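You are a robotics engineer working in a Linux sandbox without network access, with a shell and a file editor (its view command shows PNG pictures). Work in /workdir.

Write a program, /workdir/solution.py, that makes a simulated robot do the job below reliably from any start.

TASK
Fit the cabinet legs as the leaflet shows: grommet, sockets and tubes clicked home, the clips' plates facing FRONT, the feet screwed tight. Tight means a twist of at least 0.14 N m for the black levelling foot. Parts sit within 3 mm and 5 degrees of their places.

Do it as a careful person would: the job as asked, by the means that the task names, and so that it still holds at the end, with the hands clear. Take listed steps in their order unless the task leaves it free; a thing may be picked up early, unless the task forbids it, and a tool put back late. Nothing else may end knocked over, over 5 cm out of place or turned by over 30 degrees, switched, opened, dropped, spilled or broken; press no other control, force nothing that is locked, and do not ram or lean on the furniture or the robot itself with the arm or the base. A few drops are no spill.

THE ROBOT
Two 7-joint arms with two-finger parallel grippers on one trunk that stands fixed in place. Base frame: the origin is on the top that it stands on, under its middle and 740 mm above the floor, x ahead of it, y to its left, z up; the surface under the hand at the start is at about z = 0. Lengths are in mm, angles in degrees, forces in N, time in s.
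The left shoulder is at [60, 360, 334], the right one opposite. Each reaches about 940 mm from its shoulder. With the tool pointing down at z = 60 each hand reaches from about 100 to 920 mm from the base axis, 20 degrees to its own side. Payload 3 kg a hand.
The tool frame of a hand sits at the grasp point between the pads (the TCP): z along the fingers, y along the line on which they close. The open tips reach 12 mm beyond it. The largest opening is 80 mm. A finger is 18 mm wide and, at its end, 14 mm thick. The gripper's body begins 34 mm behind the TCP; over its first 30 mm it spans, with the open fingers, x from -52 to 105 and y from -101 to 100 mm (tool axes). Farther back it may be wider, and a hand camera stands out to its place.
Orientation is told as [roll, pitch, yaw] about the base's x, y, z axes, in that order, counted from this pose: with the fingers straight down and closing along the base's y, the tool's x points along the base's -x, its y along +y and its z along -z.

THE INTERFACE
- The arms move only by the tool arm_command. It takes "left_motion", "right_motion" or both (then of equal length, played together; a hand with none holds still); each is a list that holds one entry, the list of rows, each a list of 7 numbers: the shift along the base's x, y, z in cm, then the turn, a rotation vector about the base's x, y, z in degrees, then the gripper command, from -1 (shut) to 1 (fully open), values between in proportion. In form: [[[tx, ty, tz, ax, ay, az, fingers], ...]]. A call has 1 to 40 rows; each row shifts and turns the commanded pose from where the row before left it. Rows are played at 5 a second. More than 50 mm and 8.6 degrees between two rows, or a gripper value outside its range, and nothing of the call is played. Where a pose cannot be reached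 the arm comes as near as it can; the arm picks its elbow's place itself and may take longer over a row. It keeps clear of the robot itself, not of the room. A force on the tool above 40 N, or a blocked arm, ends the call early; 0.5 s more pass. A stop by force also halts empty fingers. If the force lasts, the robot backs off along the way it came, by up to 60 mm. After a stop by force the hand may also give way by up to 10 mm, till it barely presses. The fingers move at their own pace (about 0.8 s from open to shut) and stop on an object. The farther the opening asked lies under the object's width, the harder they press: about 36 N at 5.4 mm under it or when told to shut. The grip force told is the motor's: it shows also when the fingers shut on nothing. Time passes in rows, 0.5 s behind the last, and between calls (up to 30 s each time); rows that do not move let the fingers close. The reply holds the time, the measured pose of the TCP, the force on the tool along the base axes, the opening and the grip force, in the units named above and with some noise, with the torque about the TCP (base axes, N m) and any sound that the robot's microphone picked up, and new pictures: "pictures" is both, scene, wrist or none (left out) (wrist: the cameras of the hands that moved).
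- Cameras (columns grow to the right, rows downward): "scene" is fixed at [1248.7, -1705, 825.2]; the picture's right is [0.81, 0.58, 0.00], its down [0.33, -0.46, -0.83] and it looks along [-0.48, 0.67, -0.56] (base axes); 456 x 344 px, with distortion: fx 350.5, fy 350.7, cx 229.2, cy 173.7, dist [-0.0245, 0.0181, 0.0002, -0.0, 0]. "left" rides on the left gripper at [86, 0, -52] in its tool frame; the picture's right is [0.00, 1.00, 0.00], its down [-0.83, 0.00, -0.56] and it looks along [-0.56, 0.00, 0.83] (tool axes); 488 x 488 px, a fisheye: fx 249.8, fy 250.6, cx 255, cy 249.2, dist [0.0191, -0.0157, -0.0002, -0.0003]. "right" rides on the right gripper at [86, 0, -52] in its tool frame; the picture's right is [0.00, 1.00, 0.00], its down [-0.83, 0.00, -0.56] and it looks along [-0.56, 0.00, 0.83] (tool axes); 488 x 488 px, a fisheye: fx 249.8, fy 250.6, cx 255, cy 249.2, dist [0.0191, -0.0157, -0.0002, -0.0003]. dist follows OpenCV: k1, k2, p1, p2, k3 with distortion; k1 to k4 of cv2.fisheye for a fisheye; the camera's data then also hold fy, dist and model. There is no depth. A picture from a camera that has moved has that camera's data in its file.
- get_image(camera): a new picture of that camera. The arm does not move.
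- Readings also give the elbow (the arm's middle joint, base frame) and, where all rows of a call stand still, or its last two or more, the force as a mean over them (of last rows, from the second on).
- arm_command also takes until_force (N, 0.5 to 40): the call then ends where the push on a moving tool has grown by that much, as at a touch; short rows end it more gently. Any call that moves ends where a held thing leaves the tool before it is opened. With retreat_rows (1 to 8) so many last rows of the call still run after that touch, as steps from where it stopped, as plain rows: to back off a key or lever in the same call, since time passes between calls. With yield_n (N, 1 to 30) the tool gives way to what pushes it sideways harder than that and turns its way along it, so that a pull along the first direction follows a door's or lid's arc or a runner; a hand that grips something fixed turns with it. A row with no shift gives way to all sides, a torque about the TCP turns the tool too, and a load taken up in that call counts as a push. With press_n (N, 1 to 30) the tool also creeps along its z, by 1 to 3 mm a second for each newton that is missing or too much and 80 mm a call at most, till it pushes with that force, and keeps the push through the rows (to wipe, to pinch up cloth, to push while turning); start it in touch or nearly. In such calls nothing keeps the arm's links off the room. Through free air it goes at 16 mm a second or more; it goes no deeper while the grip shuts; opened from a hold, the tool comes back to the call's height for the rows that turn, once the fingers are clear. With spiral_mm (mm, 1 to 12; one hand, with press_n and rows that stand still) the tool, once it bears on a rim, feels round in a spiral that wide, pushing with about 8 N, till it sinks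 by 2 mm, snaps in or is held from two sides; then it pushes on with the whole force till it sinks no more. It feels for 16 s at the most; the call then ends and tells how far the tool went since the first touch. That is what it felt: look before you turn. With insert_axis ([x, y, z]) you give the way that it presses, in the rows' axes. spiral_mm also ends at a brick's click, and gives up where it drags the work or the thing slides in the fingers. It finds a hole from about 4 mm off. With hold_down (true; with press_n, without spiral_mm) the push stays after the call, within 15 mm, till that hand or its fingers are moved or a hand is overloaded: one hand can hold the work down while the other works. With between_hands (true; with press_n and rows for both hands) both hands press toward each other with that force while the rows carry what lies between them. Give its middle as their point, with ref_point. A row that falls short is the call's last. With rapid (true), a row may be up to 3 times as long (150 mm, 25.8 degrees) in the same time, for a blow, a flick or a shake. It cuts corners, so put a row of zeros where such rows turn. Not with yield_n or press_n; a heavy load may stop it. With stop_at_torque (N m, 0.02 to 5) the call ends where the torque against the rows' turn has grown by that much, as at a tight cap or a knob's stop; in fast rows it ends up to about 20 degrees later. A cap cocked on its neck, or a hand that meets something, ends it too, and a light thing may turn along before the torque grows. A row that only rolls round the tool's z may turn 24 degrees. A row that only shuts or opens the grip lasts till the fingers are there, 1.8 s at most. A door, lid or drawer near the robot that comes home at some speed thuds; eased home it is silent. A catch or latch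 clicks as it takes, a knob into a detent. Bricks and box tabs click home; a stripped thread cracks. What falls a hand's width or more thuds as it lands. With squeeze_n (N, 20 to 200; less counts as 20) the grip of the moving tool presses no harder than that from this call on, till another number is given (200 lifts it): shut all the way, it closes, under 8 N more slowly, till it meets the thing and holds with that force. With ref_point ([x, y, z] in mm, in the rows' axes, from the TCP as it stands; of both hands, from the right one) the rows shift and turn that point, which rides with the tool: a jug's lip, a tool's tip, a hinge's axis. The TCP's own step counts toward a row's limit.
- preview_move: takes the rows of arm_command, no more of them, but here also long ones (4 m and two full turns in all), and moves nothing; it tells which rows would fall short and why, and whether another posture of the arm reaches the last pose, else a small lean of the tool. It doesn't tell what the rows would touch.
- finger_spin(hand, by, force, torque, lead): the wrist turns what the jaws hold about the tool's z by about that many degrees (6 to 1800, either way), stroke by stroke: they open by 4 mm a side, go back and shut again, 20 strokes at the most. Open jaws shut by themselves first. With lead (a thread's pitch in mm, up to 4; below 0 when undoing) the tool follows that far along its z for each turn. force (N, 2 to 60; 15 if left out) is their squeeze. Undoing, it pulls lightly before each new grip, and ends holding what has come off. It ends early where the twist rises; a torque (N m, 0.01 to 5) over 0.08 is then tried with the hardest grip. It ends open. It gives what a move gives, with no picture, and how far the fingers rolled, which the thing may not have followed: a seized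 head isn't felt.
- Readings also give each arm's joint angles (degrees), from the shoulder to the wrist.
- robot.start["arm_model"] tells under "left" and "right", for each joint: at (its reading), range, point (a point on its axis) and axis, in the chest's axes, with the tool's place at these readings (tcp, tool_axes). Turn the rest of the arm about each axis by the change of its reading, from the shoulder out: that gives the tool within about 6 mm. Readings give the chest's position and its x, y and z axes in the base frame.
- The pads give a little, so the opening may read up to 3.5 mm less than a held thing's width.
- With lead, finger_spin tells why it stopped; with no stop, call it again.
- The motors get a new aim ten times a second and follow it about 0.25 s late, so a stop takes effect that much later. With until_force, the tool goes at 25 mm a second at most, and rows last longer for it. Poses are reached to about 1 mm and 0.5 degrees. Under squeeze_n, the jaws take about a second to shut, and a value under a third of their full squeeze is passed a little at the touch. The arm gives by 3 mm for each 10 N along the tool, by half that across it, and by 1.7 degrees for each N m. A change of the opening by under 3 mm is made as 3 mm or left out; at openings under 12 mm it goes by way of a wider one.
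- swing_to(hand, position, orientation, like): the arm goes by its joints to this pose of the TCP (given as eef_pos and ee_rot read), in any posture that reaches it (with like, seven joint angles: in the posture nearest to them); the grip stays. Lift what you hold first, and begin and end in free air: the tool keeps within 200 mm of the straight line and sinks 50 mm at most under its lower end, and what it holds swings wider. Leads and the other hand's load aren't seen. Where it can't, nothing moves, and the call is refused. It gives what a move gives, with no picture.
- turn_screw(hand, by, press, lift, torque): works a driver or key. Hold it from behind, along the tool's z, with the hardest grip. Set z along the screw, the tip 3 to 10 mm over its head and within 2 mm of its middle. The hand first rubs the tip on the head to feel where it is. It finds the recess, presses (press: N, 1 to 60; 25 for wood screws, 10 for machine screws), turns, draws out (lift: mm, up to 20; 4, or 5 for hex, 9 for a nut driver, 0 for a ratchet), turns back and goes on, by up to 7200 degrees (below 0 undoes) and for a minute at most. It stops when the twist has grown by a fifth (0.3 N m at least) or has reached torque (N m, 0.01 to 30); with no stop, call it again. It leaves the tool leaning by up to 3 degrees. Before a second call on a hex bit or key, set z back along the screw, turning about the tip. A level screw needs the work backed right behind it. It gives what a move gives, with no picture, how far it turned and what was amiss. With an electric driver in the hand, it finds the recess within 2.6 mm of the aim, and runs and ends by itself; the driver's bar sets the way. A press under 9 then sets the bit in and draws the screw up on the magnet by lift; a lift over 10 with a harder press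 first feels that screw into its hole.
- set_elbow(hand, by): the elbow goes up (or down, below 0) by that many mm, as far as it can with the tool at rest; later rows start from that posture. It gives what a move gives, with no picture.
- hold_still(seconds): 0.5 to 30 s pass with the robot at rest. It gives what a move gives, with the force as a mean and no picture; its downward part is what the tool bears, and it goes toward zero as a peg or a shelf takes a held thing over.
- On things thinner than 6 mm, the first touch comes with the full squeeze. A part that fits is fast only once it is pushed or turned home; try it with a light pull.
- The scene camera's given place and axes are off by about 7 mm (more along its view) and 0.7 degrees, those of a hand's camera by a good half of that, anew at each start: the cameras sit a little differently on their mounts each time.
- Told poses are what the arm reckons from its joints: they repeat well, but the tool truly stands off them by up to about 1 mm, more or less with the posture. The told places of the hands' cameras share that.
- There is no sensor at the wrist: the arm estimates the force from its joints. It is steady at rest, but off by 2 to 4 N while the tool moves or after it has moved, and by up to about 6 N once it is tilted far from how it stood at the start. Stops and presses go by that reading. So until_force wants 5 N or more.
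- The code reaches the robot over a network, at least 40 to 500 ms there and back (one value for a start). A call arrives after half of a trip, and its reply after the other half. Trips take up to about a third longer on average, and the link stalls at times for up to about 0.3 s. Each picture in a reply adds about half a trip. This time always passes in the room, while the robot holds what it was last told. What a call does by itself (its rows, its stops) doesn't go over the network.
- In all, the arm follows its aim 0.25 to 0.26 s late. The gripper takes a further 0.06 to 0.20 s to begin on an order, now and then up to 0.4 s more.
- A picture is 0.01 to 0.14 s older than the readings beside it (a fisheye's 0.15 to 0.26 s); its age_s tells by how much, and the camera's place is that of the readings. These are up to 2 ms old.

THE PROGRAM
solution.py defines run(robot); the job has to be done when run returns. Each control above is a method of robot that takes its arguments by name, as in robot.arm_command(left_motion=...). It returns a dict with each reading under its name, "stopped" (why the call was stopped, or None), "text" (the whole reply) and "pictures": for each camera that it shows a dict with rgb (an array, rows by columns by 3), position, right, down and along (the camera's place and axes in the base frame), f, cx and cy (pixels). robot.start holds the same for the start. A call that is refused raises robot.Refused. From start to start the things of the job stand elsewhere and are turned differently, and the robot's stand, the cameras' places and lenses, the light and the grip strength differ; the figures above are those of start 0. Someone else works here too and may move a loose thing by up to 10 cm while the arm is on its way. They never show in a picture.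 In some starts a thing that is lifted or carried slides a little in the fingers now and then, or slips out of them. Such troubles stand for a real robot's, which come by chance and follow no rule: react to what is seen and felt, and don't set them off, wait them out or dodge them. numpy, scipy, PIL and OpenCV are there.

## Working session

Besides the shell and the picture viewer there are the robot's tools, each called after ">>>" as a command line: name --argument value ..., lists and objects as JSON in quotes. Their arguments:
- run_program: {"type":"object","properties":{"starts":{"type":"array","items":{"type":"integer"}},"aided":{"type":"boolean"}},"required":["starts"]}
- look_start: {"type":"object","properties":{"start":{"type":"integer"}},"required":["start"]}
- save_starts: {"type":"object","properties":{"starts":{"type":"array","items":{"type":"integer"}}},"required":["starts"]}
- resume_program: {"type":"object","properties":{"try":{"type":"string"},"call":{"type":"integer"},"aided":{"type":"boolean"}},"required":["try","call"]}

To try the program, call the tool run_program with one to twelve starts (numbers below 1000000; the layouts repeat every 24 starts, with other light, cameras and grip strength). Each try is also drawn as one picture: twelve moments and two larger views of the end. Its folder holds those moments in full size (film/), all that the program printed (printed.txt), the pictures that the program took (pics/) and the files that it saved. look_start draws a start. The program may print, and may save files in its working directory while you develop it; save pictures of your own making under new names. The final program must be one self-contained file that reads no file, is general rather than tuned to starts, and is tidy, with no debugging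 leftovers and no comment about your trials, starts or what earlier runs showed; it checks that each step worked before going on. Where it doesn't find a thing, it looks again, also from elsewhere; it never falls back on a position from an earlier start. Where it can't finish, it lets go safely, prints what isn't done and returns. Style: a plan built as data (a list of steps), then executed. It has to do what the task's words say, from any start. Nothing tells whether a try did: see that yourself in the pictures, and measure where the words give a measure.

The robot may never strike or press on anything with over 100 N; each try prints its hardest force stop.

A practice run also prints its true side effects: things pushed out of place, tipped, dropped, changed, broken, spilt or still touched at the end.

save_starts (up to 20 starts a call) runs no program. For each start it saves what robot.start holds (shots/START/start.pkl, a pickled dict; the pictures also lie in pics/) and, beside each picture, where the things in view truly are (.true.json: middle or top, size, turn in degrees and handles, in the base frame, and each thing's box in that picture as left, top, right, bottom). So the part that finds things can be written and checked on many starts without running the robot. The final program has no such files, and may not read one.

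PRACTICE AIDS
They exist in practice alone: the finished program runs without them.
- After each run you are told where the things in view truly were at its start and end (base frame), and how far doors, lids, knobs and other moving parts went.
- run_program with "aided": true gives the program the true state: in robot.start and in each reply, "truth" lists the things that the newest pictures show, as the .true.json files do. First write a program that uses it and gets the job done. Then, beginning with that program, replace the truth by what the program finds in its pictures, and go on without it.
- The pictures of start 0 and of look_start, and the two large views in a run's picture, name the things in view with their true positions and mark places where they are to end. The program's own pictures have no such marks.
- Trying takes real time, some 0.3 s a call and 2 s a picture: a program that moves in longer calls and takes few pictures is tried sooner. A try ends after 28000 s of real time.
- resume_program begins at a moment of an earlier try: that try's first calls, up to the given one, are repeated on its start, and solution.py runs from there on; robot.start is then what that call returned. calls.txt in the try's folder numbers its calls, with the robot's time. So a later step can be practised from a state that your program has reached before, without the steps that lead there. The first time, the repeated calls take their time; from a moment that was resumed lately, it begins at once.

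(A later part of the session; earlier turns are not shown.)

View /workdir/v/a.png

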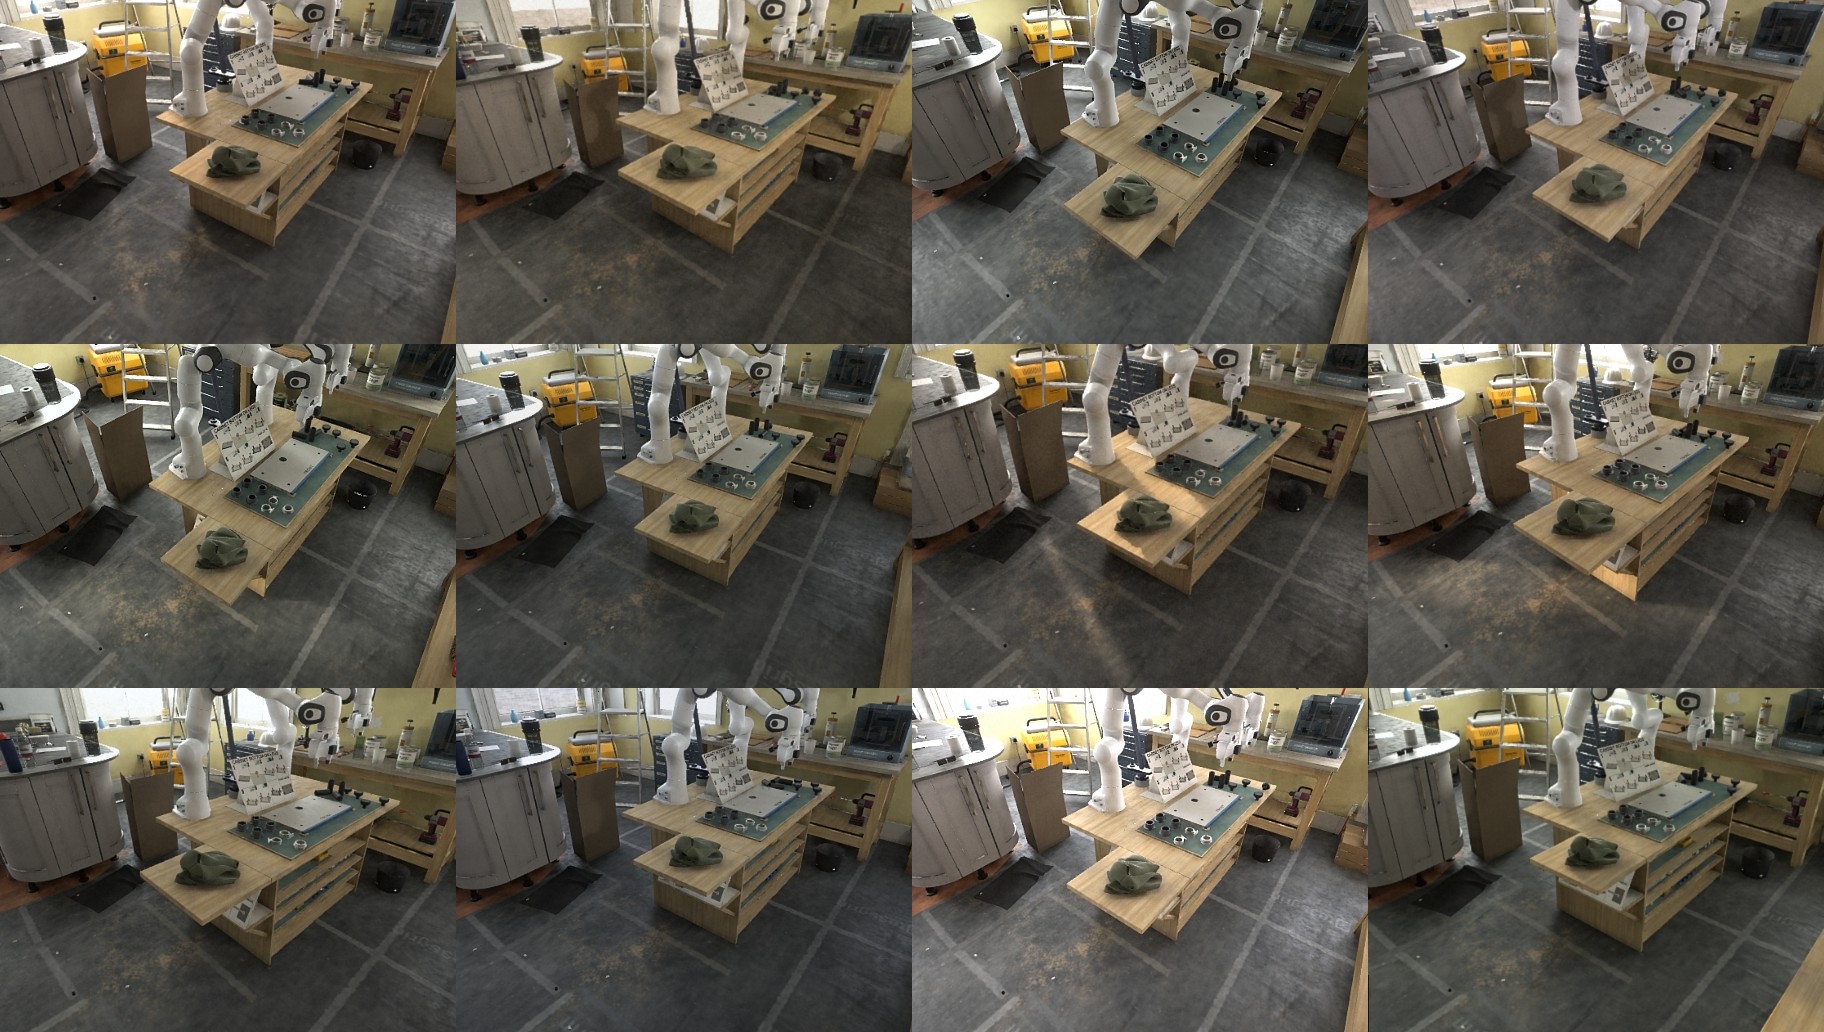

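View /workdir/v/b.png

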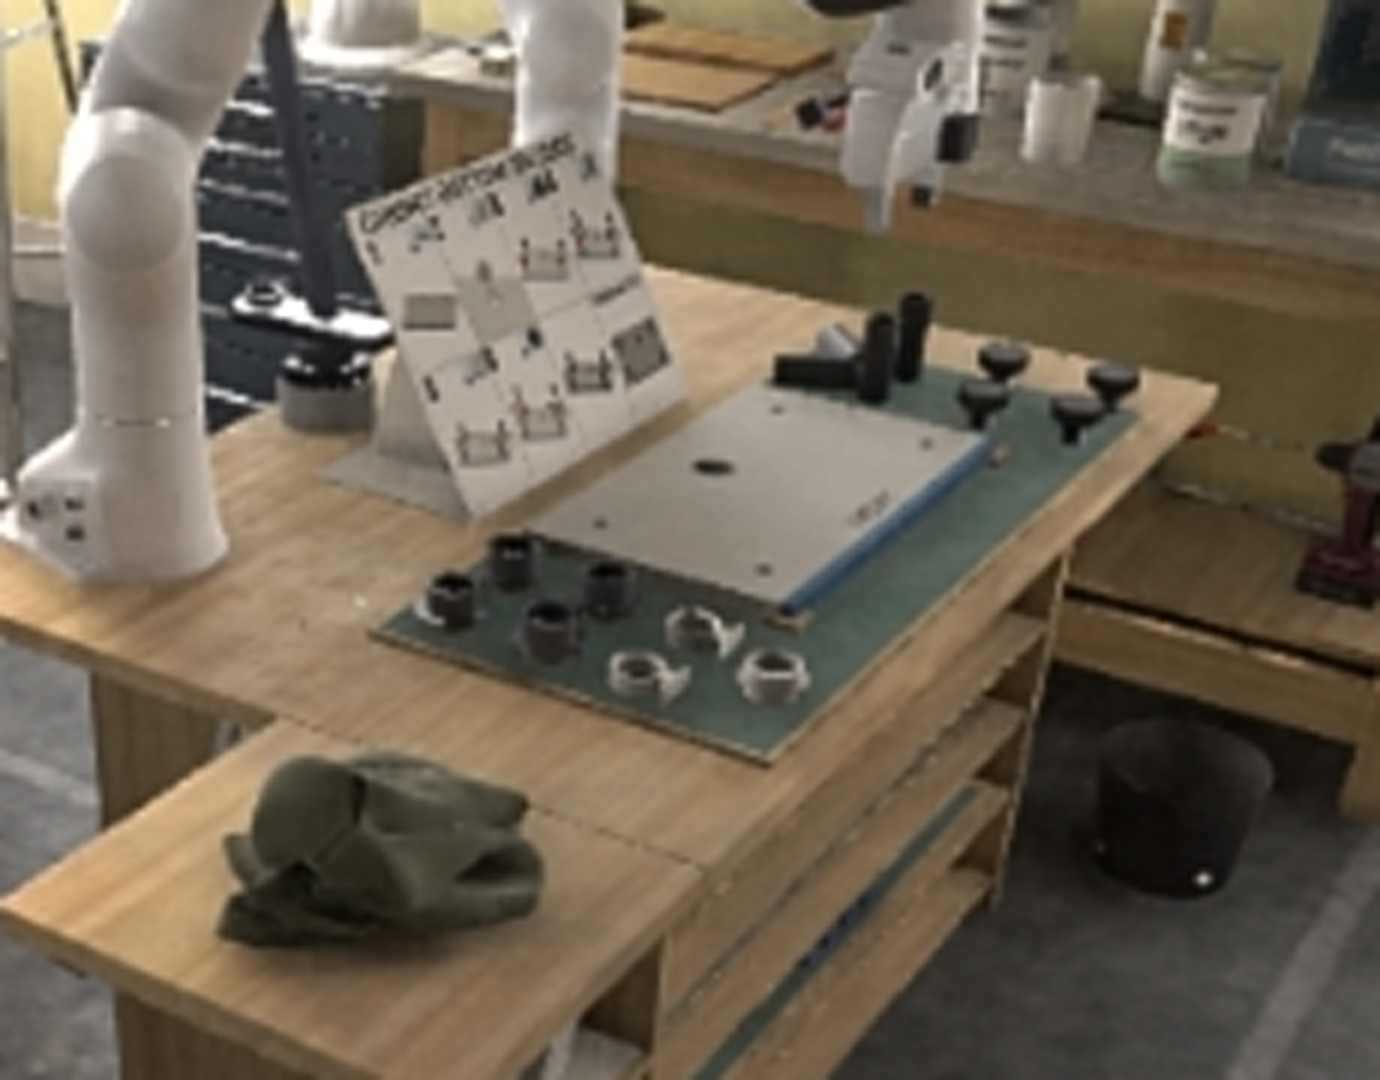

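View /workdir/v/c.png

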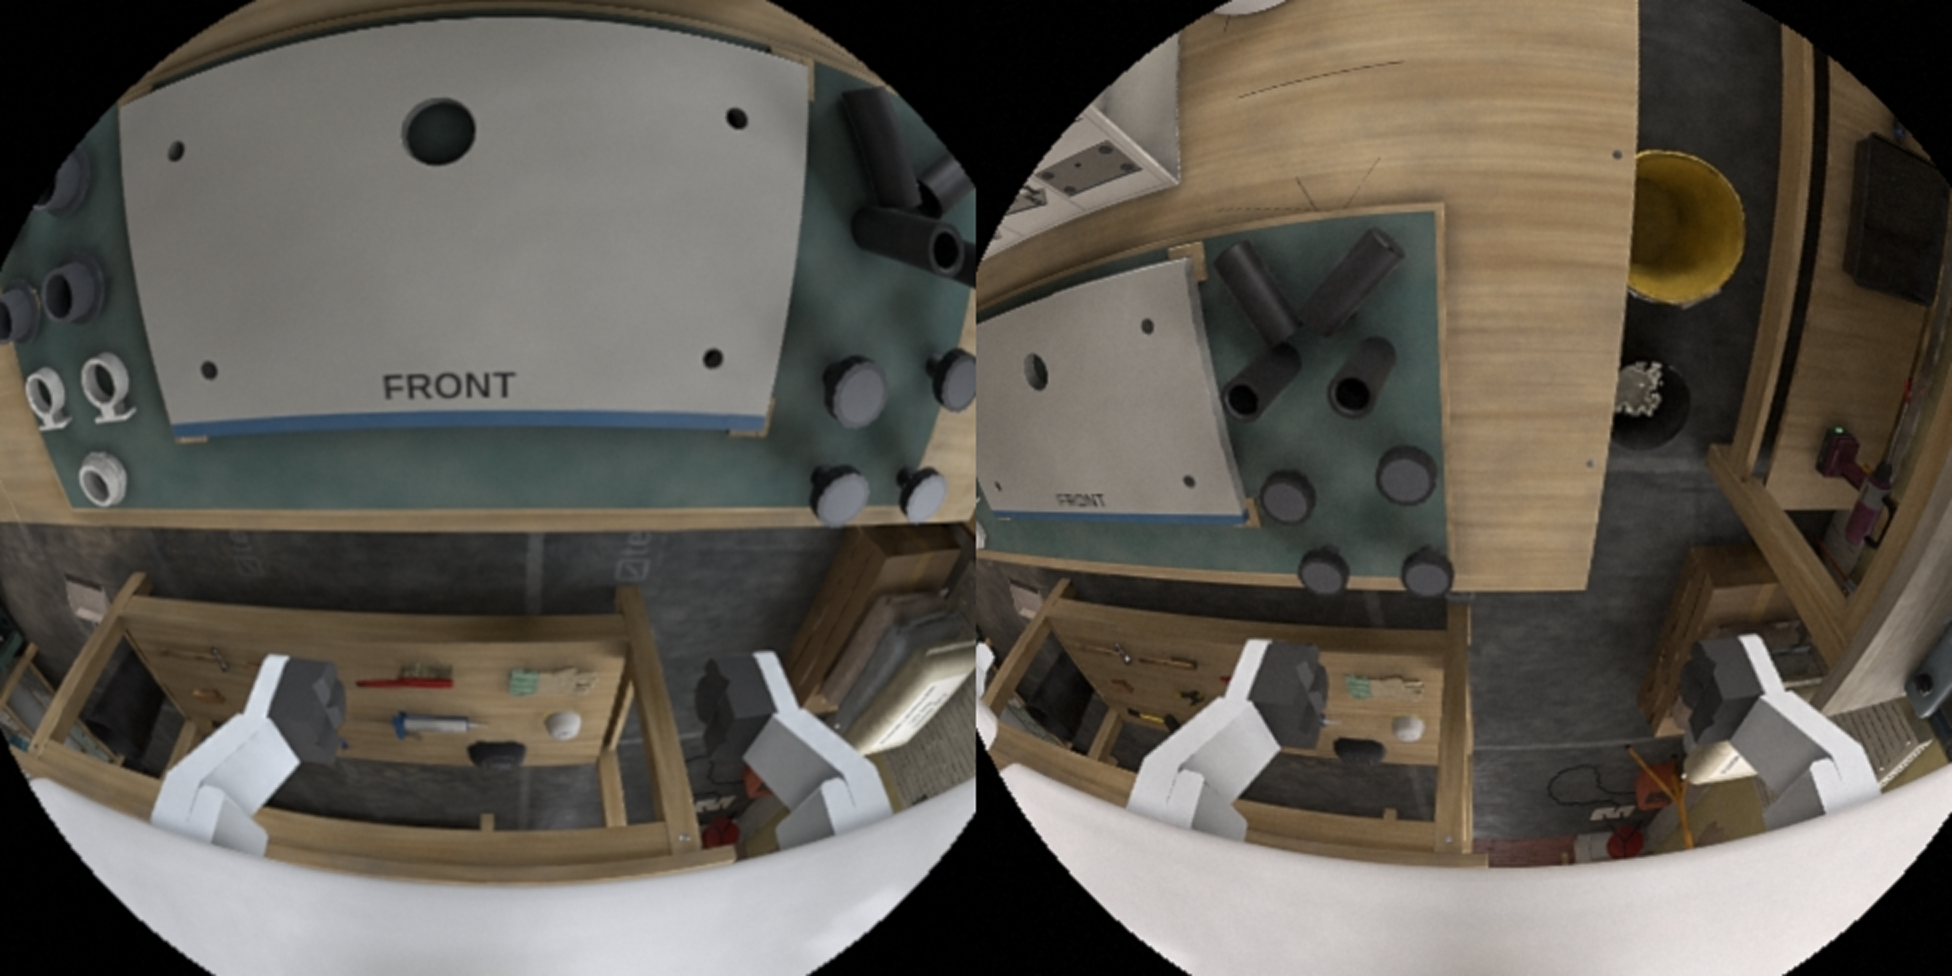

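>>> save_starts --starts '[20,21,22,23,24,25,26,27,48,49]'

```text
shots/20: start.pkl, pics/000_scene.true.json, pics/000_right.true.json, pics/000_left.true.json
shots/21: start.pkl, pics/000_scene.true.json, pics/000_right.true.json, pics/000_left.true.json
shots/22: start.pkl, pics/000_scene.true.json, pics/000_right.true.json, pics/000_left.true.json
shots/23: start.pkl, pics/000_scene.true.json, pics/000_right.true.json, pics/000_left.true.json
shots/24: start.pkl, pics/000_scene.true.json, pics/000_right.true.json, pics/000_left.true.json
shots/25: start.pkl, pics/000_scene.true.json, pics/000_right.true.json, pics/000_left.true.json
shots/26: start.pkl, pics/000_scene.true.json, pics/000_right.true.json, pics/000_left.true.json
shots/27: start.pkl, pics/000_scene.true.json, pics/000_right.true.json, pics/000_left.true.json
shots/48: start.pkl, pics/000_scene.true.json, pics/000_right.true.json, pics/000_left.true.json
shots/49: start.pkl, pics/000_scene.true.json, pics/000_right.true.json, pics/000_left.true.json
```

```bash
cd /workdir; cat > truth.py <<'E'
import json,glob
def things(s):
    out={}
    for c in ('scene','left','right'):
        for x in json.load(open(f'shots/{s}/pics/000_{c}.true.json'))['things']:
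            out[(x['name'],tuple(x['centre']))]=x
    return sorted(out.values(),key=lambda x:(x['name'],x['centre']))
if __name__=='__main__':
    for s in list(range(28))+[48,49]:
        T=things(s)
        y0=[x['centre'][1] for x in T if 'panel' in x['name'] or 'board' in x['name']][0]
        print('==',s,'y0',y0)
        for n in ('tube','foot','socket','clip','grommet','panel','board'):
            L=[x for x in T if n in x['name']]
            if L: print('   ',n,'; '.join(f"{x['centre'][0]:.0f},{x['centre'][1]-y0:.0f},{x['centre'][2]:.0f} y{x['yaw']:.0f} t{x['tilt']}" for x in L))
        o=[x['name'] for x in T if not any(n in x['name'] for n in ('tube','foot','socket','clip','grommet','panel','board'))]
        if o: print('   other',o)
E
python3 truth.py
```

```text
== 0 y0 60.0
    tube 382,379,27 y134 t90; 385,299,27 y-152 t90; 450,305,53 y90 t0; 450,390,53 y90 t0
    foot 548,414,30 y-114 t0; 571,298,30 y108 t0; 663,425,30 y-172 t0; 664,316,30 y31 t0
    socket 380,-400,29 y90 t0; 380,-305,29 y90 t0; 475,-400,29 y90 t0; 475,-305,29 y90 t0
    clip 566,-400,17 y90 t0; 566,-305,17 y90 t0
    grommet 655,-350,22 y90 t0
    panel 480,0,18 y90 t0
== 1 y0 -40.0
    tube 392,300,27 y-67 t90; 392,404,27 y-178 t90; 450,305,53 y90 t0; 450,390,53 y90 t0
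    foot 547,319,30 y89 t0; 556,470,20 y-44 t60; 641,468,20 y-173 t61; 687,298,30 y17 t0
    socket 380,-400,29 y90 t0; 380,-305,29 y90 t0; 475,-400,29 y90 t0; 475,-305,29 y90 t0
    clip 566,-400,17 y90 t0; 566,-305,17 y90 t0
    grommet 655,-350,22 y90 t0
    panel 480,0,18 y90 t0
== 2 y0 10.0
    tube 375,305,53 y90 t0; 375,390,53 y90 t0; 450,305,53 y90 t0; 450,390,53 y90 t0
    foot 434,471,20 y-176 t61; 528,312,30 y-124 t0; 645,393,30 y90 t0; 690,292,30 y58 t0
    socket 380,-400,29 y90 t0; 380,-305,29 y90 t0; 475,-400,29 y90 t0; 475,-305,29 y90 t0
    clip 566,-400,17 y90 t0; 566,-305,17 y90 t0
    grommet 655,-350,22 y90 t0
    panel 480,0,18 y90 t0
== 3 y0 10.0
    tube 375,305,53 y90 t0; 375,390,53 y90 t0; 430,396,27 y171 t90; 440,309,27 y-132 t90
    foot 532,443,30 y64 t0; 556,339,30 y-158 t0; 651,468,20 y162 t61; 666,282,30 y-5 t0
    socket 380,-400,29 y90 t0; 380,-305,29 y90 t0; 475,-400,29 y90 t0; 475,-305,29 y90 t0
    clip 566,-400,17 y90 t0; 566,-305,17 y90 t0
    grommet 655,-350,22 y90 t0
    panel 480,0,18 y90 t0
== 4 y0 10.0
    tube 371,291,27 y7 t90; 375,390,53 y90 t0; 444,371,27 y-105 t90; 450,305,53 y90 t0
    foot 471,470,21 y91 t0; 557,433,30 y173 t0; 645,303,30 y90 t0; 690,393,30 y-1 t0
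    socket 380,-400,29 y90 t0; 380,-305,29 y90 t0; 475,-400,29 y90 t0; 475,-305,29 y90 t0
    clip 560,-330,17 y-165 t0; 566,-400,17 y90 t0
    grommet 655,-350,22 y90 t0
    panel 480,0,18 y90 t0
== 5 y0 -40.0
    tube 375,305,53 y90 t0; 375,390,53 y90 t0; 450,390,53 y90 t0; 461,309,27 y138 t90
    foot 437,468,21 y176 t63; 550,303,30 y90 t0; 695,265,30 y-138 t0; 700,363,30 y-166 t0
    socket 380,-400,29 y90 t0; 380,-305,29 y90 t0; 475,-400,29 y90 t0; 475,-305,29 y90 t0
    clip 566,-400,17 y90 t0; 566,-305,17 y90 t0
    grommet 655,-350,22 y90 t0
    panel 480,0,18 y90 t0
== 6 y0 110.0
    tube 375,390,53 y90 t0; 389,305,27 y-56 t90; 450,305,53 y90 t0; 455,379,27 y-69 t90
    foot 550,303,30 y90 t0; 574,469,21 y-159 t0; 654,444,30 y175 t0; 674,305,30 y-76 t0
    socket 380,-400,29 y90 t0; 380,-305,29 y90 t0; 475,-400,29 y90 t0; 475,-305,29 y90 t0
    clip 561,-322,17 y-171 t0; 566,-400,17 y90 t0
    grommet 655,-350,22 y90 t0
    panel 480,0,18 y90 t0
== 7 y0 10.0
    tube 383,291,27 y142 t90; 387,372,27 y-87 t90; 450,305,53 y90 t0; 450,390,53 y90 t0
    foot 550,303,30 y90 t0; 554,410,30 y171 t0; 643,417,30 y174 t0; 698,306,30 y-68 t0
    socket 380,-400,29 y90 t0; 380,-305,29 y90 t0; 475,-400,29 y90 t0; 475,-305,29 y90 t0
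    clip 566,-400,17 y90 t0; 566,-305,17 y90 t0
    grommet 643,-347,22 y111 t0
    board 515,0,10 y90 t0
== 8 y0 60.0
    tube 364,318,27 y-120 t90; 375,390,53 y90 t0; 450,390,53 y90 t0; 464,323,27 y-41 t90
    foot 452,464,21 y-147 t0; 546,421,30 y-167 t0; 645,303,30 y90 t0; 701,415,30 y-74 t0
    socket 380,-400,29 y90 t0; 380,-305,29 y90 t0; 475,-400,29 y90 t0; 475,-305,29 y90 t0
    clip 559,-296,17 y95 t0; 570,-386,17 y-44 t0
    grommet 671,-343,22 y161 t0
    panel 480,0,18 y90 t0
== 9 y0 -90.0
    tube 371,290,27 y142 t90; 389,390,27 y91 t90; 452,273,27 y32 t90; 455,404,27 y-176 t90
    foot 527,430,30 y177 t0; 561,339,30 y8 t0; 642,428,30 y150 t0; 689,336,30 y-155 t0
    socket 380,-400,29 y90 t0; 380,-305,29 y90 t0; 475,-400,29 y90 t0; 475,-305,29 y90 t0
    clip 566,-400,17 y90 t0; 570,-309,17 y-138 t0
    grommet 655,-350,22 y90 t0
    board 515,0,10 y90 t0
== 10 y0 -40.0
    tube 370,398,27 y134 t90; 375,305,53 y90 t0; 450,305,53 y90 t0; 450,390,53 y90 t0
    foot 524,311,30 y172 t0; 572,420,30 y74 t0; 690,468,22 y-27 t69; 702,275,30 y-178 t0
    socket 380,-400,29 y90 t0; 380,-305,29 y90 t0; 475,-400,29 y90 t0; 475,-305,29 y90 t0
    clip 563,-407,17 y160 t0; 566,-305,17 y90 t0
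    grommet 665,-334,22 y111 t0
    panel 480,0,18 y90 t0
== 11 y0 10.0
    tube 366,371,27 y59 t90; 376,292,27 y-33 t90; 450,305,53 y90 t0; 450,390,53 y90 t0
    foot 418,470,20 y36 t60; 521,444,30 y-1 t0; 652,435,30 y31 t0; 697,291,30 y93 t0
    socket 380,-400,29 y90 t0; 380,-305,29 y90 t0; 475,-400,29 y90 t0; 475,-305,29 y90 t0
    clip 566,-400,17 y90 t0; 566,-305,17 y90 t0
    grommet 673,-332,22 y151 t0
    board 515,0,10 y90 t0
== 12 y0 10.0
    tube 375,305,53 y90 t0; 375,390,53 y90 t0; 450,305,53 y90 t0; 450,390,53 y90 t0
    foot 463,468,21 y60 t0; 527,356,30 y175 t0; 645,303,30 y90 t0; 671,404,30 y-51 t0
    socket 380,-400,29 y90 t0; 380,-305,29 y90 t0; 475,-400,29 y90 t0; 475,-305,29 y90 t0
    clip 566,-305,17 y90 t0; 572,-386,17 y-9 t0
    grommet 655,-350,22 y90 t0
    panel 480,0,18 y90 t0
== 13 y0 10.0
    tube 376,296,27 y168 t90; 394,375,27 y45 t90; 450,305,53 y90 t0; 450,360,27 y-154 t90
    foot 451,472,20 y40 t60; 543,325,30 y146 t0; 651,470,20 y154 t60; 663,312,30 y-45 t0
    socket 380,-400,29 y90 t0; 380,-305,29 y90 t0; 475,-400,29 y90 t0; 475,-305,29 y90 t0
    clip 566,-305,17 y90 t0; 573,-408,17 y88 t0
    grommet 655,-350,22 y90 t0
    panel 480,0,18 y90 t0
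== 14 y0 10.0
    tube 369,287,27 y148 t90; 392,401,27 y-52 t90; 450,305,53 y90 t0; 450,390,53 y90 t0
    foot 541,439,30 y-58 t0; 579,287,30 y-59 t0; 667,312,30 y-93 t0; 700,436,30 y27 t0
    socket 380,-400,29 y90 t0; 380,-305,29 y90 t0; 475,-400,29 y90 t0; 475,-305,29 y90 t0
    clip 554,-283,17 y10 t0; 566,-400,17 y90 t0
    grommet 648,-340,22 y-151 t0
    panel 480,0,18 y90 t0
== 15 y0 10.0
    tube 375,390,53 y90 t0; 386,322,27 y160 t90; 450,305,53 y90 t0; 450,390,53 y90 t0
    foot 512,467,21 y136 t0; 570,277,30 y96 t0; 656,439,30 y-153 t0; 698,322,30 y168 t0
    socket 380,-400,29 y90 t0; 380,-305,29 y90 t0; 475,-400,29 y90 t0; 475,-305,29 y90 t0
    clip 552,-312,17 y95 t0; 566,-400,17 y90 t0
    grommet 655,-350,22 y90 t0
    panel 480,0,18 y90 t0
== 16 y0 10.0
    tube 361,415,27 y65 t90; 375,305,53 y90 t0; 450,305,53 y90 t0; 465,401,27 y-131 t90
    foot 550,303,30 y90 t0; 579,412,30 y-81 t0; 685,265,30 y47 t0; 696,410,30 y-76 t0
    socket 380,-400,29 y90 t0; 380,-305,29 y90 t0; 475,-400,29 y90 t0; 475,-305,29 y90 t0
    clip 566,-305,17 y90 t0; 577,-396,17 y-8 t0
    grommet 655,-350,22 y90 t0
    board 515,0,10 y90 t0
== 17 y0 -90.0
    tube 375,390,53 y90 t0; 382,287,27 y-120 t90; 450,305,53 y90 t0; 450,390,53 y90 t0
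    foot 524,316,30 y161 t0; 563,407,30 y14 t0; 669,419,30 y-116 t0; 670,316,30 y-18 t0
    socket 380,-400,29 y90 t0; 380,-305,29 y90 t0; 475,-400,29 y90 t0; 475,-305,29 y90 t0
    clip 566,-400,17 y90 t0; 566,-305,17 y90 t0
    grommet 640,-335,22 y168 t0
    panel 480,0,18 y90 t0
== 18 y0 -90.0
    tube 375,305,53 y90 t0; 375,390,53 y90 t0; 450,305,53 y90 t0; 450,390,53 y90 t0
    foot 406,471,20 y146 t61; 582,293,30 y-63 t0; 698,440,30 y-54 t0; 700,302,30 y34 t0
    socket 380,-400,29 y90 t0; 380,-305,29 y90 t0; 475,-400,29 y90 t0; 475,-305,29 y90 t0
    clip 566,-400,17 y90 t0; 566,-305,17 y90 t0
    grommet 655,-350,22 y90 t0
    panel 480,0,18 y90 t0
== 19 y0 10.0
    tube 375,305,53 y90 t0; 375,390,53 y90 t0; 447,295,27 y-120 t90; 450,390,53 y90 t0
    foot 531,309,30 y2 t0; 590,407,30 y-50 t0; 684,408,30 y-148 t0; 691,314,30 y38 t0
    socket 380,-400,29 y90 t0; 380,-305,29 y90 t0; 475,-400,29 y90 t0; 475,-305,29 y90 t0
    clip 558,-413,17 y-137 t0; 561,-317,17 y179 t0
    grommet 655,-350,22 y90 t0
    panel 480,0,18 y90 t0
== 20 y0 110.0
    tube 375,390,53 y90 t0; 393,306,27 y-130 t90; 450,305,53 y90 t0; 450,390,53 y90 t0
    foot 468,469,20 y161 t61; 531,353,30 y143 t0; 668,308,30 y-110 t0; 670,394,30 y-62 t0
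    socket 380,-400,29 y90 t0; 380,-305,29 y90 t0; 475,-400,29 y90 t0; 475,-305,29 y90 t0
    clip 566,-305,17 y90 t0; 572,-390,17 y-19 t0
    grommet 672,-355,22 y-89 t0
    panel 480,0,18 y90 t0
== 21 y0 60.0
    tube 393,283,27 y-93 t90; 394,375,27 y-83 t90; 450,390,53 y90 t0; 459,292,27 y168 t90
    foot 538,465,21 y-114 t0; 550,381,30 y-73 t0; 662,414,30 y-98 t0; 698,301,30 y-113 t0
    socket 380,-400,29 y90 t0; 380,-305,29 y90 t0; 475,-400,29 y90 t0; 475,-305,29 y90 t0
    clip 566,-400,17 y90 t0; 566,-305,17 y90 t0
    grommet 667,-339,22 y61 t0
    panel 480,0,18 y90 t0
== 22 y0 110.0
    tube 375,305,53 y90 t0; 375,390,53 y90 t0; 450,305,53 y90 t0; 450,390,53 y90 t0
    foot 486,463,21 y176 t0; 566,304,30 y162 t0; 645,303,30 y90 t0; 662,422,30 y124 t0
    socket 380,-400,29 y90 t0; 380,-305,29 y90 t0; 475,-400,29 y90 t0; 475,-305,29 y90 t0
    clip 566,-400,17 y90 t0; 585,-311,17 y14 t0
    grommet 655,-350,22 y90 t0
    panel 480,0,18 y90 t0
== 23 y0 10.0
    tube 353,406,27 y130 t90; 375,305,53 y90 t0; 436,322,27 y-61 t90; 437,390,27 y110 t90
    foot 525,296,30 y11 t0; 531,412,30 y-161 t0; 701,298,30 y-150 t0; 701,430,30 y-37 t0
    socket 380,-400,29 y90 t0; 380,-305,29 y90 t0; 475,-400,29 y90 t0; 475,-305,29 y90 t0
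    clip 566,-400,17 y90 t0; 566,-305,17 y90 t0
    grommet 636,-356,22 y2 t0
    board 515,0,10 y90 t0
== 24 y0 60.0
    tube 382,379,27 y134 t90; 385,299,27 y-152 t90; 450,305,53 y90 t0; 450,390,53 y90 t0
    foot 548,414,30 y-114 t0; 571,298,30 y108 t0; 663,425,30 y-172 t0; 664,316,30 y31 t0
    socket 380,-400,29 y90 t0; 380,-305,29 y90 t0; 475,-400,29 y90 t0; 475,-305,29 y90 t0
    clip 566,-400,17 y90 t0; 566,-305,17 y90 t0
    grommet 655,-350,22 y90 t0
    board 515,0,10 y90 t0
== 25 y0 -40.0
    tube 391,404,27 y-178 t90; 392,300,27 y-67 t90; 450,305,53 y90 t0; 450,390,53 y90 t0
    foot 547,319,30 y89 t0; 556,471,20 y-44 t60; 641,469,20 y-173 t61; 687,298,30 y17 t0
    socket 380,-400,29 y90 t0; 380,-305,29 y90 t0; 475,-400,29 y90 t0; 475,-305,29 y90 t0
    clip 566,-400,17 y90 t0; 566,-305,17 y90 t0
    grommet 655,-350,22 y90 t0
    board 515,0,10 y90 t0
== 26 y0 10.0
    tube 375,305,53 y90 t0; 375,390,53 y90 t0; 450,305,53 y90 t0; 450,390,53 y90 t0
    foot 434,471,20 y-176 t61; 528,312,30 y-124 t0; 645,393,30 y90 t0; 690,292,30 y58 t0
    socket 380,-400,29 y90 t0; 380,-305,29 y90 t0; 475,-400,29 y90 t0; 475,-305,29 y90 t0
    clip 566,-400,17 y90 t0; 566,-305,17 y90 t0
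    grommet 655,-350,22 y90 t0
    panel 480,0,18 y90 t0
== 27 y0 10.0
    tube 375,305,53 y90 t0; 375,390,53 y90 t0; 429,396,27 y171 t90; 440,309,27 y-132 t90
    foot 532,443,30 y64 t0; 556,339,30 y-158 t0; 651,469,20 y162 t61; 666,282,30 y-5 t0
    socket 380,-400,29 y90 t0; 380,-305,29 y90 t0; 475,-400,29 y90 t0; 475,-305,29 y90 t0
    clip 566,-400,17 y90 t0; 566,-305,17 y90 t0
    grommet 655,-350,22 y90 t0
    board 515,0,10 y90 t0
== 48 y0 60.0
    tube 382,379,27 y134 t90; 385,299,27 y-152 t90; 450,305,53 y90 t0; 450,390,53 y90 t0
    foot 548,414,30 y-114 t0; 571,298,30 y108 t0; 663,425,30 y-172 t0; 664,316,30 y31 t0
    socket 380,-400,29 y90 t0; 380,-305,29 y90 t0; 475,-400,29 y90 t0; 475,-305,29 y90 t0
    clip 566,-400,17 y90 t0; 566,-305,17 y90 t0
    grommet 655,-350,22 y90 t0
    panel 480,0,18 y90 t0
== 49 y0 -40.0
    tube 392,300,27 y-67 t90; 392,404,27 y-178 t90; 450,305,53 y90 t0; 450,390,53 y90 t0
    foot 547,319,30 y89 t0; 556,470,20 y-44 t60; 641,468,20 y-173 t61; 687,298,30 y17 t0
    socket 380,-400,29 y90 t0; 380,-305,29 y90 t0; 475,-400,29 y90 t0; 475,-305,29 y90 t0
    clip 566,-400,17 y90 t0; 566,-305,17 y90 t0
    grommet 655,-350,22 y90 t0
    panel 480,0,18 y90 t0
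```

```bash
cd /workdir; cat > solution.py <<'E'
import os, sys, pickle, time
import numpy as np
from scipy.spatial.transform import Rotation as Rot
R0=np.diag([-1.,1,-1])
def rot(rpy): return Rot.from_euler('xyz',rpy,degrees=True).as_matrix()
def run(robot):
    print(os.getcwd(), os.listdir('.'), __file__ if '__file__' in globals() else None, sys.version)
    print(os.path.exists('/workdir/truth.py'), os.cpu_count())
    print([a for a in dir(robot) if not a.startswith('_')])
    st={'r':robot.start}
    n=[0]
    def go(hand,p,rpy,g=1,pic=True):
        r=st['r']
        p0=np.array(r[hand+'_eef_pos']); Ra=rot(r[hand+'_ee_rot']); Rb=rot(rpy)
        rv=Rot.from_matrix(Rb@Ra.T).as_rotvec(degrees=True); d=np.array(p)-p0
        k=int(max(1,np.ceil(np.linalg.norm(d)/40),np.ceil(np.linalg.norm(rv)/8)))
        rows=[list(d/k/10)+list(rv/k)+[g]]*k
        r=robot.arm_command(**{hand+'_motion':[rows]})
        st['r']=r
        print(r['text'])
        if pic:
            im=robot.get_image(camera=hand)
            if n[0]==0: print(im.keys(), im['text'])
            pickle.dump(im['pictures'][hand],open(f'p{n[0]:02d}.pkl','wb')); n[0]+=1
    y=60
    go('right',[520,y,290],[0,0,-90],pic=False)
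    go('right',[450,y,290],[0,0,-179])
    go('right',[400,y,250],[0,-20,-179])
    go('right',[330,y-60,220],[0,-20,-179])
    go('right',[330,y+60,220],[0,-20,-179])
    go('right',[350,y+60,130],[0,-25,-179])
    go('right',[350,y-60,130],[0,-25,-179])
    go('right',[450,y,290],[0,0,-179],pic=False)
E
```

```text
(no output)
```

```bash
cd /workdir; cat > cam.py <<'E'
import numpy as np, cv2, pickle
def project(c,P):
    P=np.asarray(P,float); d=P-c['position']
    x=d@c['right']; y=d@c['down']; z=d@c['along']
    k=c['dist']
    if c['model']=='fisheye':
        r=np.hypot(x,y)+1e-12; th=np.arctan2(r,z); t2=th*th
        s=th*(1+t2*(k[0]+t2*(k[1]+t2*(k[2]+t2*k[3]))))/r
        return np.stack([c['cx']+c['f']*x*s,c['cy']+c['fy']*y*s],-1)
    x=x/z;y=y/z;r2=x*x+y*y;s=1+r2*(k[0]+r2*(k[1]+r2*k[4]))
    return np.stack([c['cx']+c['f']*(x*s+2*k[2]*x*y+k[3]*(r2+2*x*x)),c['cy']+c['fy']*(y*s+k[2]*(r2+2*y*y)+2*k[3]*x*y)],-1)
def ray(c,uv):
    uv=np.asarray(uv,float)
    x=(uv[...,0]-c['cx'])/c['f']; y=(uv[...,1]-c['cy'])/c['fy']; k=c['dist']
    rd=np.hypot(x,y)+1e-12
    if c['model']=='fisheye':
        th=rd.copy()
        for _ in range(10):
            t2=th*th; th=rd/(1+t2*(k[0]+t2*(k[1]+t2*(k[2]+t2*k[3]))))
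    else:
        r=rd.copy()
        for _ in range(10): r=rd/(1+r*r*(k[0]+r*r*k[1]))
        th=np.arctan(r)
    s=np.sin(th)/rd
    return (x*s)[...,None]*c['right']+(y*s)[...,None]*c['down']+np.cos(th)[...,None]*c['along']
def onz(c,uv,z):
    r=ray(c,uv); t=(z-c['position'][2])/r[...,2]
    return c['position']+r*t[...,None]
def tri(cs,uvs):
    A=np.zeros((3,3));b=np.zeros(3)
    for c,uv in zip(cs,uvs):
        r=ray(c,np.array(uv,float)); M=np.eye(3)-np.outer(r,r); A+=M;b+=M@c['position']
    return np.linalg.solve(A,b)
E
python3 -c "
from cam import *
import pickle
for s in (0,):
    d=pickle.load(open(f'shots/{s}/start.pkl','rb'))['pictures']
    c=d['scene']
    f=lambda u,v:np.array([170+(u+.5)/6-.5,20+(v+.5)/6-.5])
    print(onz(c,f(470,520),0),onz(c,f(690,400),0), onz(c,f(320,475),0))
    r=ray(c,f(345,213)); y=onz(c,f(470,520),0)[1]; print(c['position']+r*(y-c['position'][1])/r[1])
    r=ray(c,f(580,125)); y=onz(c,f(690,400),0)[1]; print(c['position']+r*(y-c['position'][1])/r[1])
    print(onz(c,f(368,632),9),onz(c,f(768,762),9), onz(c,f(1140,415),9), onz(c,f(1215,385),0),onz(c,f(700,868),0))
"
```

```text
[ 2.24665694e+02 -8.61341331e+01  1.13686838e-13] [242.46618387 331.70703114   0.        ] [ 3.83945381e+01 -7.96733713e+01 -1.13686838e-13]
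[ 75.59805949 -86.1341331  270.59574237]
[ 83.6146481  331.70703114 270.69472659]
[ 295.48675502 -357.60644126    9.        ] [ 679.66749193 -360.44493656    9.        ] [668.52880504 554.95479146   9.        ] [700.09191081 723.23210726   0.        ] [ 7.02731979e+02 -5.14598937e+02 -1.13686838e-13]
```

```bash
cd /workdir; python3 - <<'E'
s=open('solution.py').read()
i=s.index("    y=60")
s=s[:i]+'''    y=120
    go('right',[520,y-100,290],[0,0,-90],pic=False)
    go('right',[400,y-50,290],[0,0,-179])
    go('right',[300,y,250],[0,-20,-179])
    for z,x in((240,200),(130,260)):
      for dy in (-140,-50,50,140):
        go('right',[x,y+dy*(1 if z>200 else -1),z],[0,-20,-179])
    go('right',[450,y,290],[0,0,-179],pic=False)
'''
open('solution.py','w').write(s)
E
```

```text
(no output)
```

>>> run_program --starts '[0]' --aided true

```text
start 0: the program ran to its end; ended at 21 s after 22 calls; force stops 0; side effects: none; picture: runs/004_start0/film.png
truly, at the start (base frame, mm): white plinth clip middle [566.0, -245.0, 17.0], turned 90.0 degrees; white plinth clip middle [566.0, -340.0, 17.0], turned 90.0 degrees; grey leg socket middle [380.0, -245.0, 29.0], turned 90.0 degrees; black leg tube middle [385.0, 359.0, 27.0], turned -152.0 degrees; black levelling foot middle [571.0, 358.0, 30.0], turned 108.0 degrees; grey leg socket middle [380.0, -340.0, 29.0], turned 90.0 degrees; black leg tube middle [382.0, 439.0, 27.0], turned 134.0 degrees; black levelling foot middle [548.0, 474.0, 30.0], turned -114.0 degrees; grey leg socket middle [475.0, -245.0, 29.0], turned 90.0 degrees; black leg tube middle [450.0, 365.0, 53.0], turned 90.0 degrees; black levelling foot middle [664.0, 376.0, 30.0], turned 31.0 degrees; grey leg socket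 middle [475.0, -340.0, 29.0], turned 90.0 degrees; black leg tube middle [450.0, 450.0, 53.0], turned 90.0 degrees; black levelling foot middle [663.0, 485.0, 30.0], turned -172.0 degrees; white waste grommet middle [655.0, -290.0, 22.0], turned 90.0 degrees; cabinet bottom panel middle [480.0, 60.0, 18.0], turned 90.0 degrees
truly, at the end (base frame, mm): white plinth clip middle [566.0, -245.0, 17.0], turned 90.0 degrees; white plinth clip middle [566.0, -340.0, 17.0], turned 90.0 degrees; grey leg socket middle [380.0, -245.0, 29.0], turned 90.0 degrees; black leg tube middle [385.0, 359.0, 27.0], turned -152.0 degrees; black levelling foot middle [571.0, 358.0, 30.0], turned 108.0 degrees; grey leg socket middle [380.0, -340.0, 29.0], turned 90.0 degrees; black leg tube middle [382.0, 439.0, 27.0], turned 134.0 degrees; black levelling foot middle [548.0, 474.0, 30.0], turned -114.0 degrees; grey leg socket middle [475.0, -245.0, 29.0], turned 90.0 degrees; black leg tube middle [450.0, 365.0, 53.0], turned 90.0 degrees; black levelling foot middle [664.0, 376.0, 30.0], turned 31.0 degrees; grey leg socket middle [475.0, -340.0, 29.0], turned 90.0 degrees; black leg tube middle [450.0, 450.0, 53.0], turned 90.0 degrees; black levelling foot middle [663.0, 485.0, 30.0], turned -172.0 degrees; white waste grommet middle [655.0, -290.0, 22.0], turned 90.0 degrees; cabinet bottom panel middle [480.0, 60.0, 18.0], turned 90.0 degrees
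sp_force: 0.1
left_joint angles: [-28.6, -28.0, 0.4, 142.7, 0.2, 65.2, -28.2]
left_elbow: [-6.1, 323.1, 652.1]
right_eef_pos: [477.7, 35.8, 289.1]
right_ee_rot: [0.2, 0.0, -120.2]
right_contact_force: [-1.5, 0.3, 2.4]
right_moment: [-0.07, 0.01, 0.08]
right_finger_gap: 79.9
right_grasp_force: 0.1
right_joint angles: [105.9, 98.6, -115.6, 109.5, 89.9, 116.7, 118.5]
right_elbow: [45.0, -34.1, 322.0]
right hand out of reach, approached as far as the arm can: row 1 (row 1: joint 2, 7 at its end (1 is at the shoulder); short by 34.0 mm and 8.0 degrees)
right joints allow a turn about the tool's z of: [0.0, -320.0]
chest position: [-0.1, -0.2, 333.9]
chest axes: [[1.0, 0.0, 0.0], [0.0, 1.0, 0.0], [0.0, 0.0, 1.0]]
time: 19.8
left_eef_pos: [409.6, 546.4, 359.4]
left_ee_rot: [0.0, -0.1, 0.1]
left_contact_force: [0.1, 0.1, -0.3]
left_moment: [0.0, 0.03, 0.01]
left_finger_gap: 79.9
left_grasp_force: 0.1
left_joint angles: [-28.6, -28.0, 0.4, 142.7, 0.2, 65.2, -28.2]
left_elbow: [-6.1, 323.1, 652.1]
right_eef_pos: [477.7, 35.8, 289.1]
right_ee_rot: [0.2, 0.0, -120.2]
right_contact_force: [-1.6, 0.0, 2.5]
right_moment: [-0.04, 0.0, 0.07]
right_finger_gap: 79.9
right_grasp_force: 0.0
right_joint angles: [105.9, 98.6, -115.6, 109.5, 89.9, 116.7, 118.5]
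right_elbow: [45.0, -34.1, 322.0]
right hand out of reach, approached as far as the arm can: row 1 (row 1: joint 2, 7 at its end (1 is at the shoulder); short by 34.0 mm and 8.0 degrees)
right joints allow a turn about the tool's z of: [0.0, -320.0]
chest position: [-0.1, -0.2, 333.9]
chest axes: [[1.0, 0.0, 0.0], [0.0, 1.0, 0.0], [0.0, 0.0, 1.0]]
time: 21.3
left_eef_pos: [409.6, 546.4, 359.4]
left_ee_rot: [0.0, -0.1, 0.1]
left_contact_force: [0.1, 0.1, -0.3]
left_moment: [-0.01, 0.02, 0.0]
left_finger_gap: 79.9
left_grasp_force: 0.1
left_joint angles: [-28.6, -28.0, 0.4, 142.7, 0.2, 65.2, -28.2]
left_elbow: [-6.1, 323.1, 652.1]
right_eef_pos: [476.9, 35.2, 289.0]
right_ee_rot: [0.2, 0.0, -120.2]
right_contact_force: [-1.3, 0.3, 1.7]
right_moment: [-0.09, 0.0, 0.04]
right_finger_gap: 79.9
right_grasp_force: 0.0
right_joint angles: [106.0, 98.6, -115.6, 109.7, 89.8, 116.8, 118.4]
right_elbow: [43.8, -34.1, 321.9]
right hand out of reach, approached as far as the arm can: row 1 (row 1: joint 2, 7 at its end (1 is at the shoulder); short by 12.0 mm and 7.0 degrees)
right joints allow a turn about the tool's z of: [0.0, -320.0]
chest position: [-0.1, -0.2, 333.9]
chest axes: [[1.0, 0.0, 0.0], [0.0, 1.0, 0.0], [0.0, 0.0, 1.0]]
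```

```bash
cd /workdir; ls -R runs/004_start0 | head -80; head -60 runs/004_start0/printed.txt | cut -c1-600; cat runs/004_start0/calls.txt | head -8 | cut -c1-300
python3 - <<'E'
s=open('solution.py').read()
s=s.replace("[0,0,-90]","[0,0,90]").replace("-179]","179]").replace("print(r['text'])","print(r['right_eef_pos'],r['right_ee_rot'],r['right_joint angles'],r['stopped'])")
open('solution.py','w').write(s)
E
```

```text
runs/004_start0:
calls.txt
film
film.png
p00.pkl
p01.pkl
p02.pkl
p03.pkl
p04.pkl
p05.pkl
p06.pkl
p07.pkl
p08.pkl
p09.pkl
pics
printed.txt
solution.py

runs/004_start0/film:
00_0s.png
01_0s.png
02_6s.png
03_6s.png
04_6s.png
05_11s.png
06_11s.png
07_17s.png
08_17s.png
09_17s.png
10_21s.png
11_21s.png

runs/004_start0/pics:
000_left.json
000_left.png
000_right.json
000_right.png
000_scene.json
000_scene.png
004_right.json
004_right.png
006_right.json
006_right.png
008_right.json
008_right.png
011_right.json
011_right.png
013_right.json
013_right.png
015_right.json
015_right.png
017_right.json
017_right.png
020_right.json
020_right.png
022_right.json
022_right.png
024_right.json
024_right.png
/workdir/runs/004_start0 ['.link', 'solution.py', 'printed.txt', 'pics'] solution.py 3.13.15 (main, Aug  5 2026, 12:25:43) [GCC 15.3.0]
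True 2
['Refused', 'start']
time: 3.4
left_eef_pos: [409.6, 546.4, 359.4]
left_ee_rot: [0.0, -0.1, 0.1]
left_contact_force: [0.1, 0.1, -0.1]
left_moment: [0.0, 0.0, 0.0]
left_finger_gap: 79.9
left_grasp_force: 0.0
left_joint angles: [-28.6, -28.0, 0.4, 142.7, 0.2, 65.3, -28.2]
left_elbow: [-6.1, 323.1, 652.1]
right_eef_pos: [520.0, 19.8, 289.8]
right_ee_rot: [-0.2, 0.0, -89.9]
right_contact_force: [-0.9, -0.9, 1.8]
right_moment: [0.01, 0.07, -0.01]
right_finger_gap: 79.9
right_grasp_force: 0.0
right_joint angles: [90.3, 17.6, -54.8, 110.8, 16.7, 60.0, 118.1]
right_elbow: [127.0, -218.9, 621.0]
right joints allow a turn about the tool's z of: [20.0, -330.0]
chest position: [-0.1, -0.2, 333.9]
chest axes: [[1.0, -0.0001, 0.0], [0.0001, 1.0, 0.0], [0.0, 0.0, 1.0]]
time: 6.1
left_eef_pos: [409.6, 546.4, 359.4]
left_ee_rot: [0.0, -0.1, 0.1]
left_contact_force: [0.0, 0.2, -0.2]
left_moment: [-0.03, 0.03, 0.02]
left_finger_gap: 79.9
left_grasp_force: 0.1
left_joint angles: [-28.6, -28.0, 0.4, 142.7, 0.2, 65.2, -28.2]
left_elbow: [-6.1, 323.1, 652.1]
right_eef_pos: [480.1, 35.8, 288.5]
right_ee_rot: [0.1, 0.0, -120.2]
right_contact_force: [-2.6, 1.5, 3.2]
right_moment: [-0.24, -0.08, 0.08]
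right_finger_gap: 79.9
right_grasp_force: 0.1
right_joint angles: [107.7, 93.6, -112.2, 109.2, 86.0, 112.0, 118.6]
right_elbow: [35.9, -33.9, 345.0]
right hand out of reach, approached as far as the arm can: row 5 (row 5: joint 7 at its end (1 is at the shoulder); short by 10.0 mm and 7.0 degrees)
right joints allow a turn about the tool's z of: [0.0, -320.0]
chest position: [-0.1, -0.2, 333.9]
chest axes: [[1.0, 0.0, 0.0], [0.0, 1.0, 0.0], [0.0, 0.0, 1.0]]
dict_keys(['stopped', 'text', 'taken', 'truth', 'pictures']) taken
time: 8.3
left_eef_pos: [409.6, 546.4, 359.4]
left_ee_rot: [0.0, -0.1, 0.1]
left_contact_force: [0.1, 0.2, -0.2]
left_moment: [-0.02, 0.04, 0.02]
left_finger_gap: 79.9
left_grasp_force: 0.0
left_joint angles: [-28.6, -28.1, 0.4, 142.7, 0.2, 65.2, -28.2]
left_elbow: [-6.1, 323.1, 652.1]
right_eef_pos: [478.4, 36.6, 289.4]
right_ee_rot: [0.2, 0.0, -120.2]
right_contact_force: [-1.9, 0.1, 3.0]
right_moment: [-0.04, -0.17, 0.04]
right_finger_gap: 79.9
right_grasp_force: 0.1
1 3.4 s arm_command
2 6.1 s arm_command
3 6.4 s get_image
4 8.3 s arm_command
5 8.7 s get_image
6 9.8 s arm_command
7 10.1 s get_image
8 11.2 s arm_command
```

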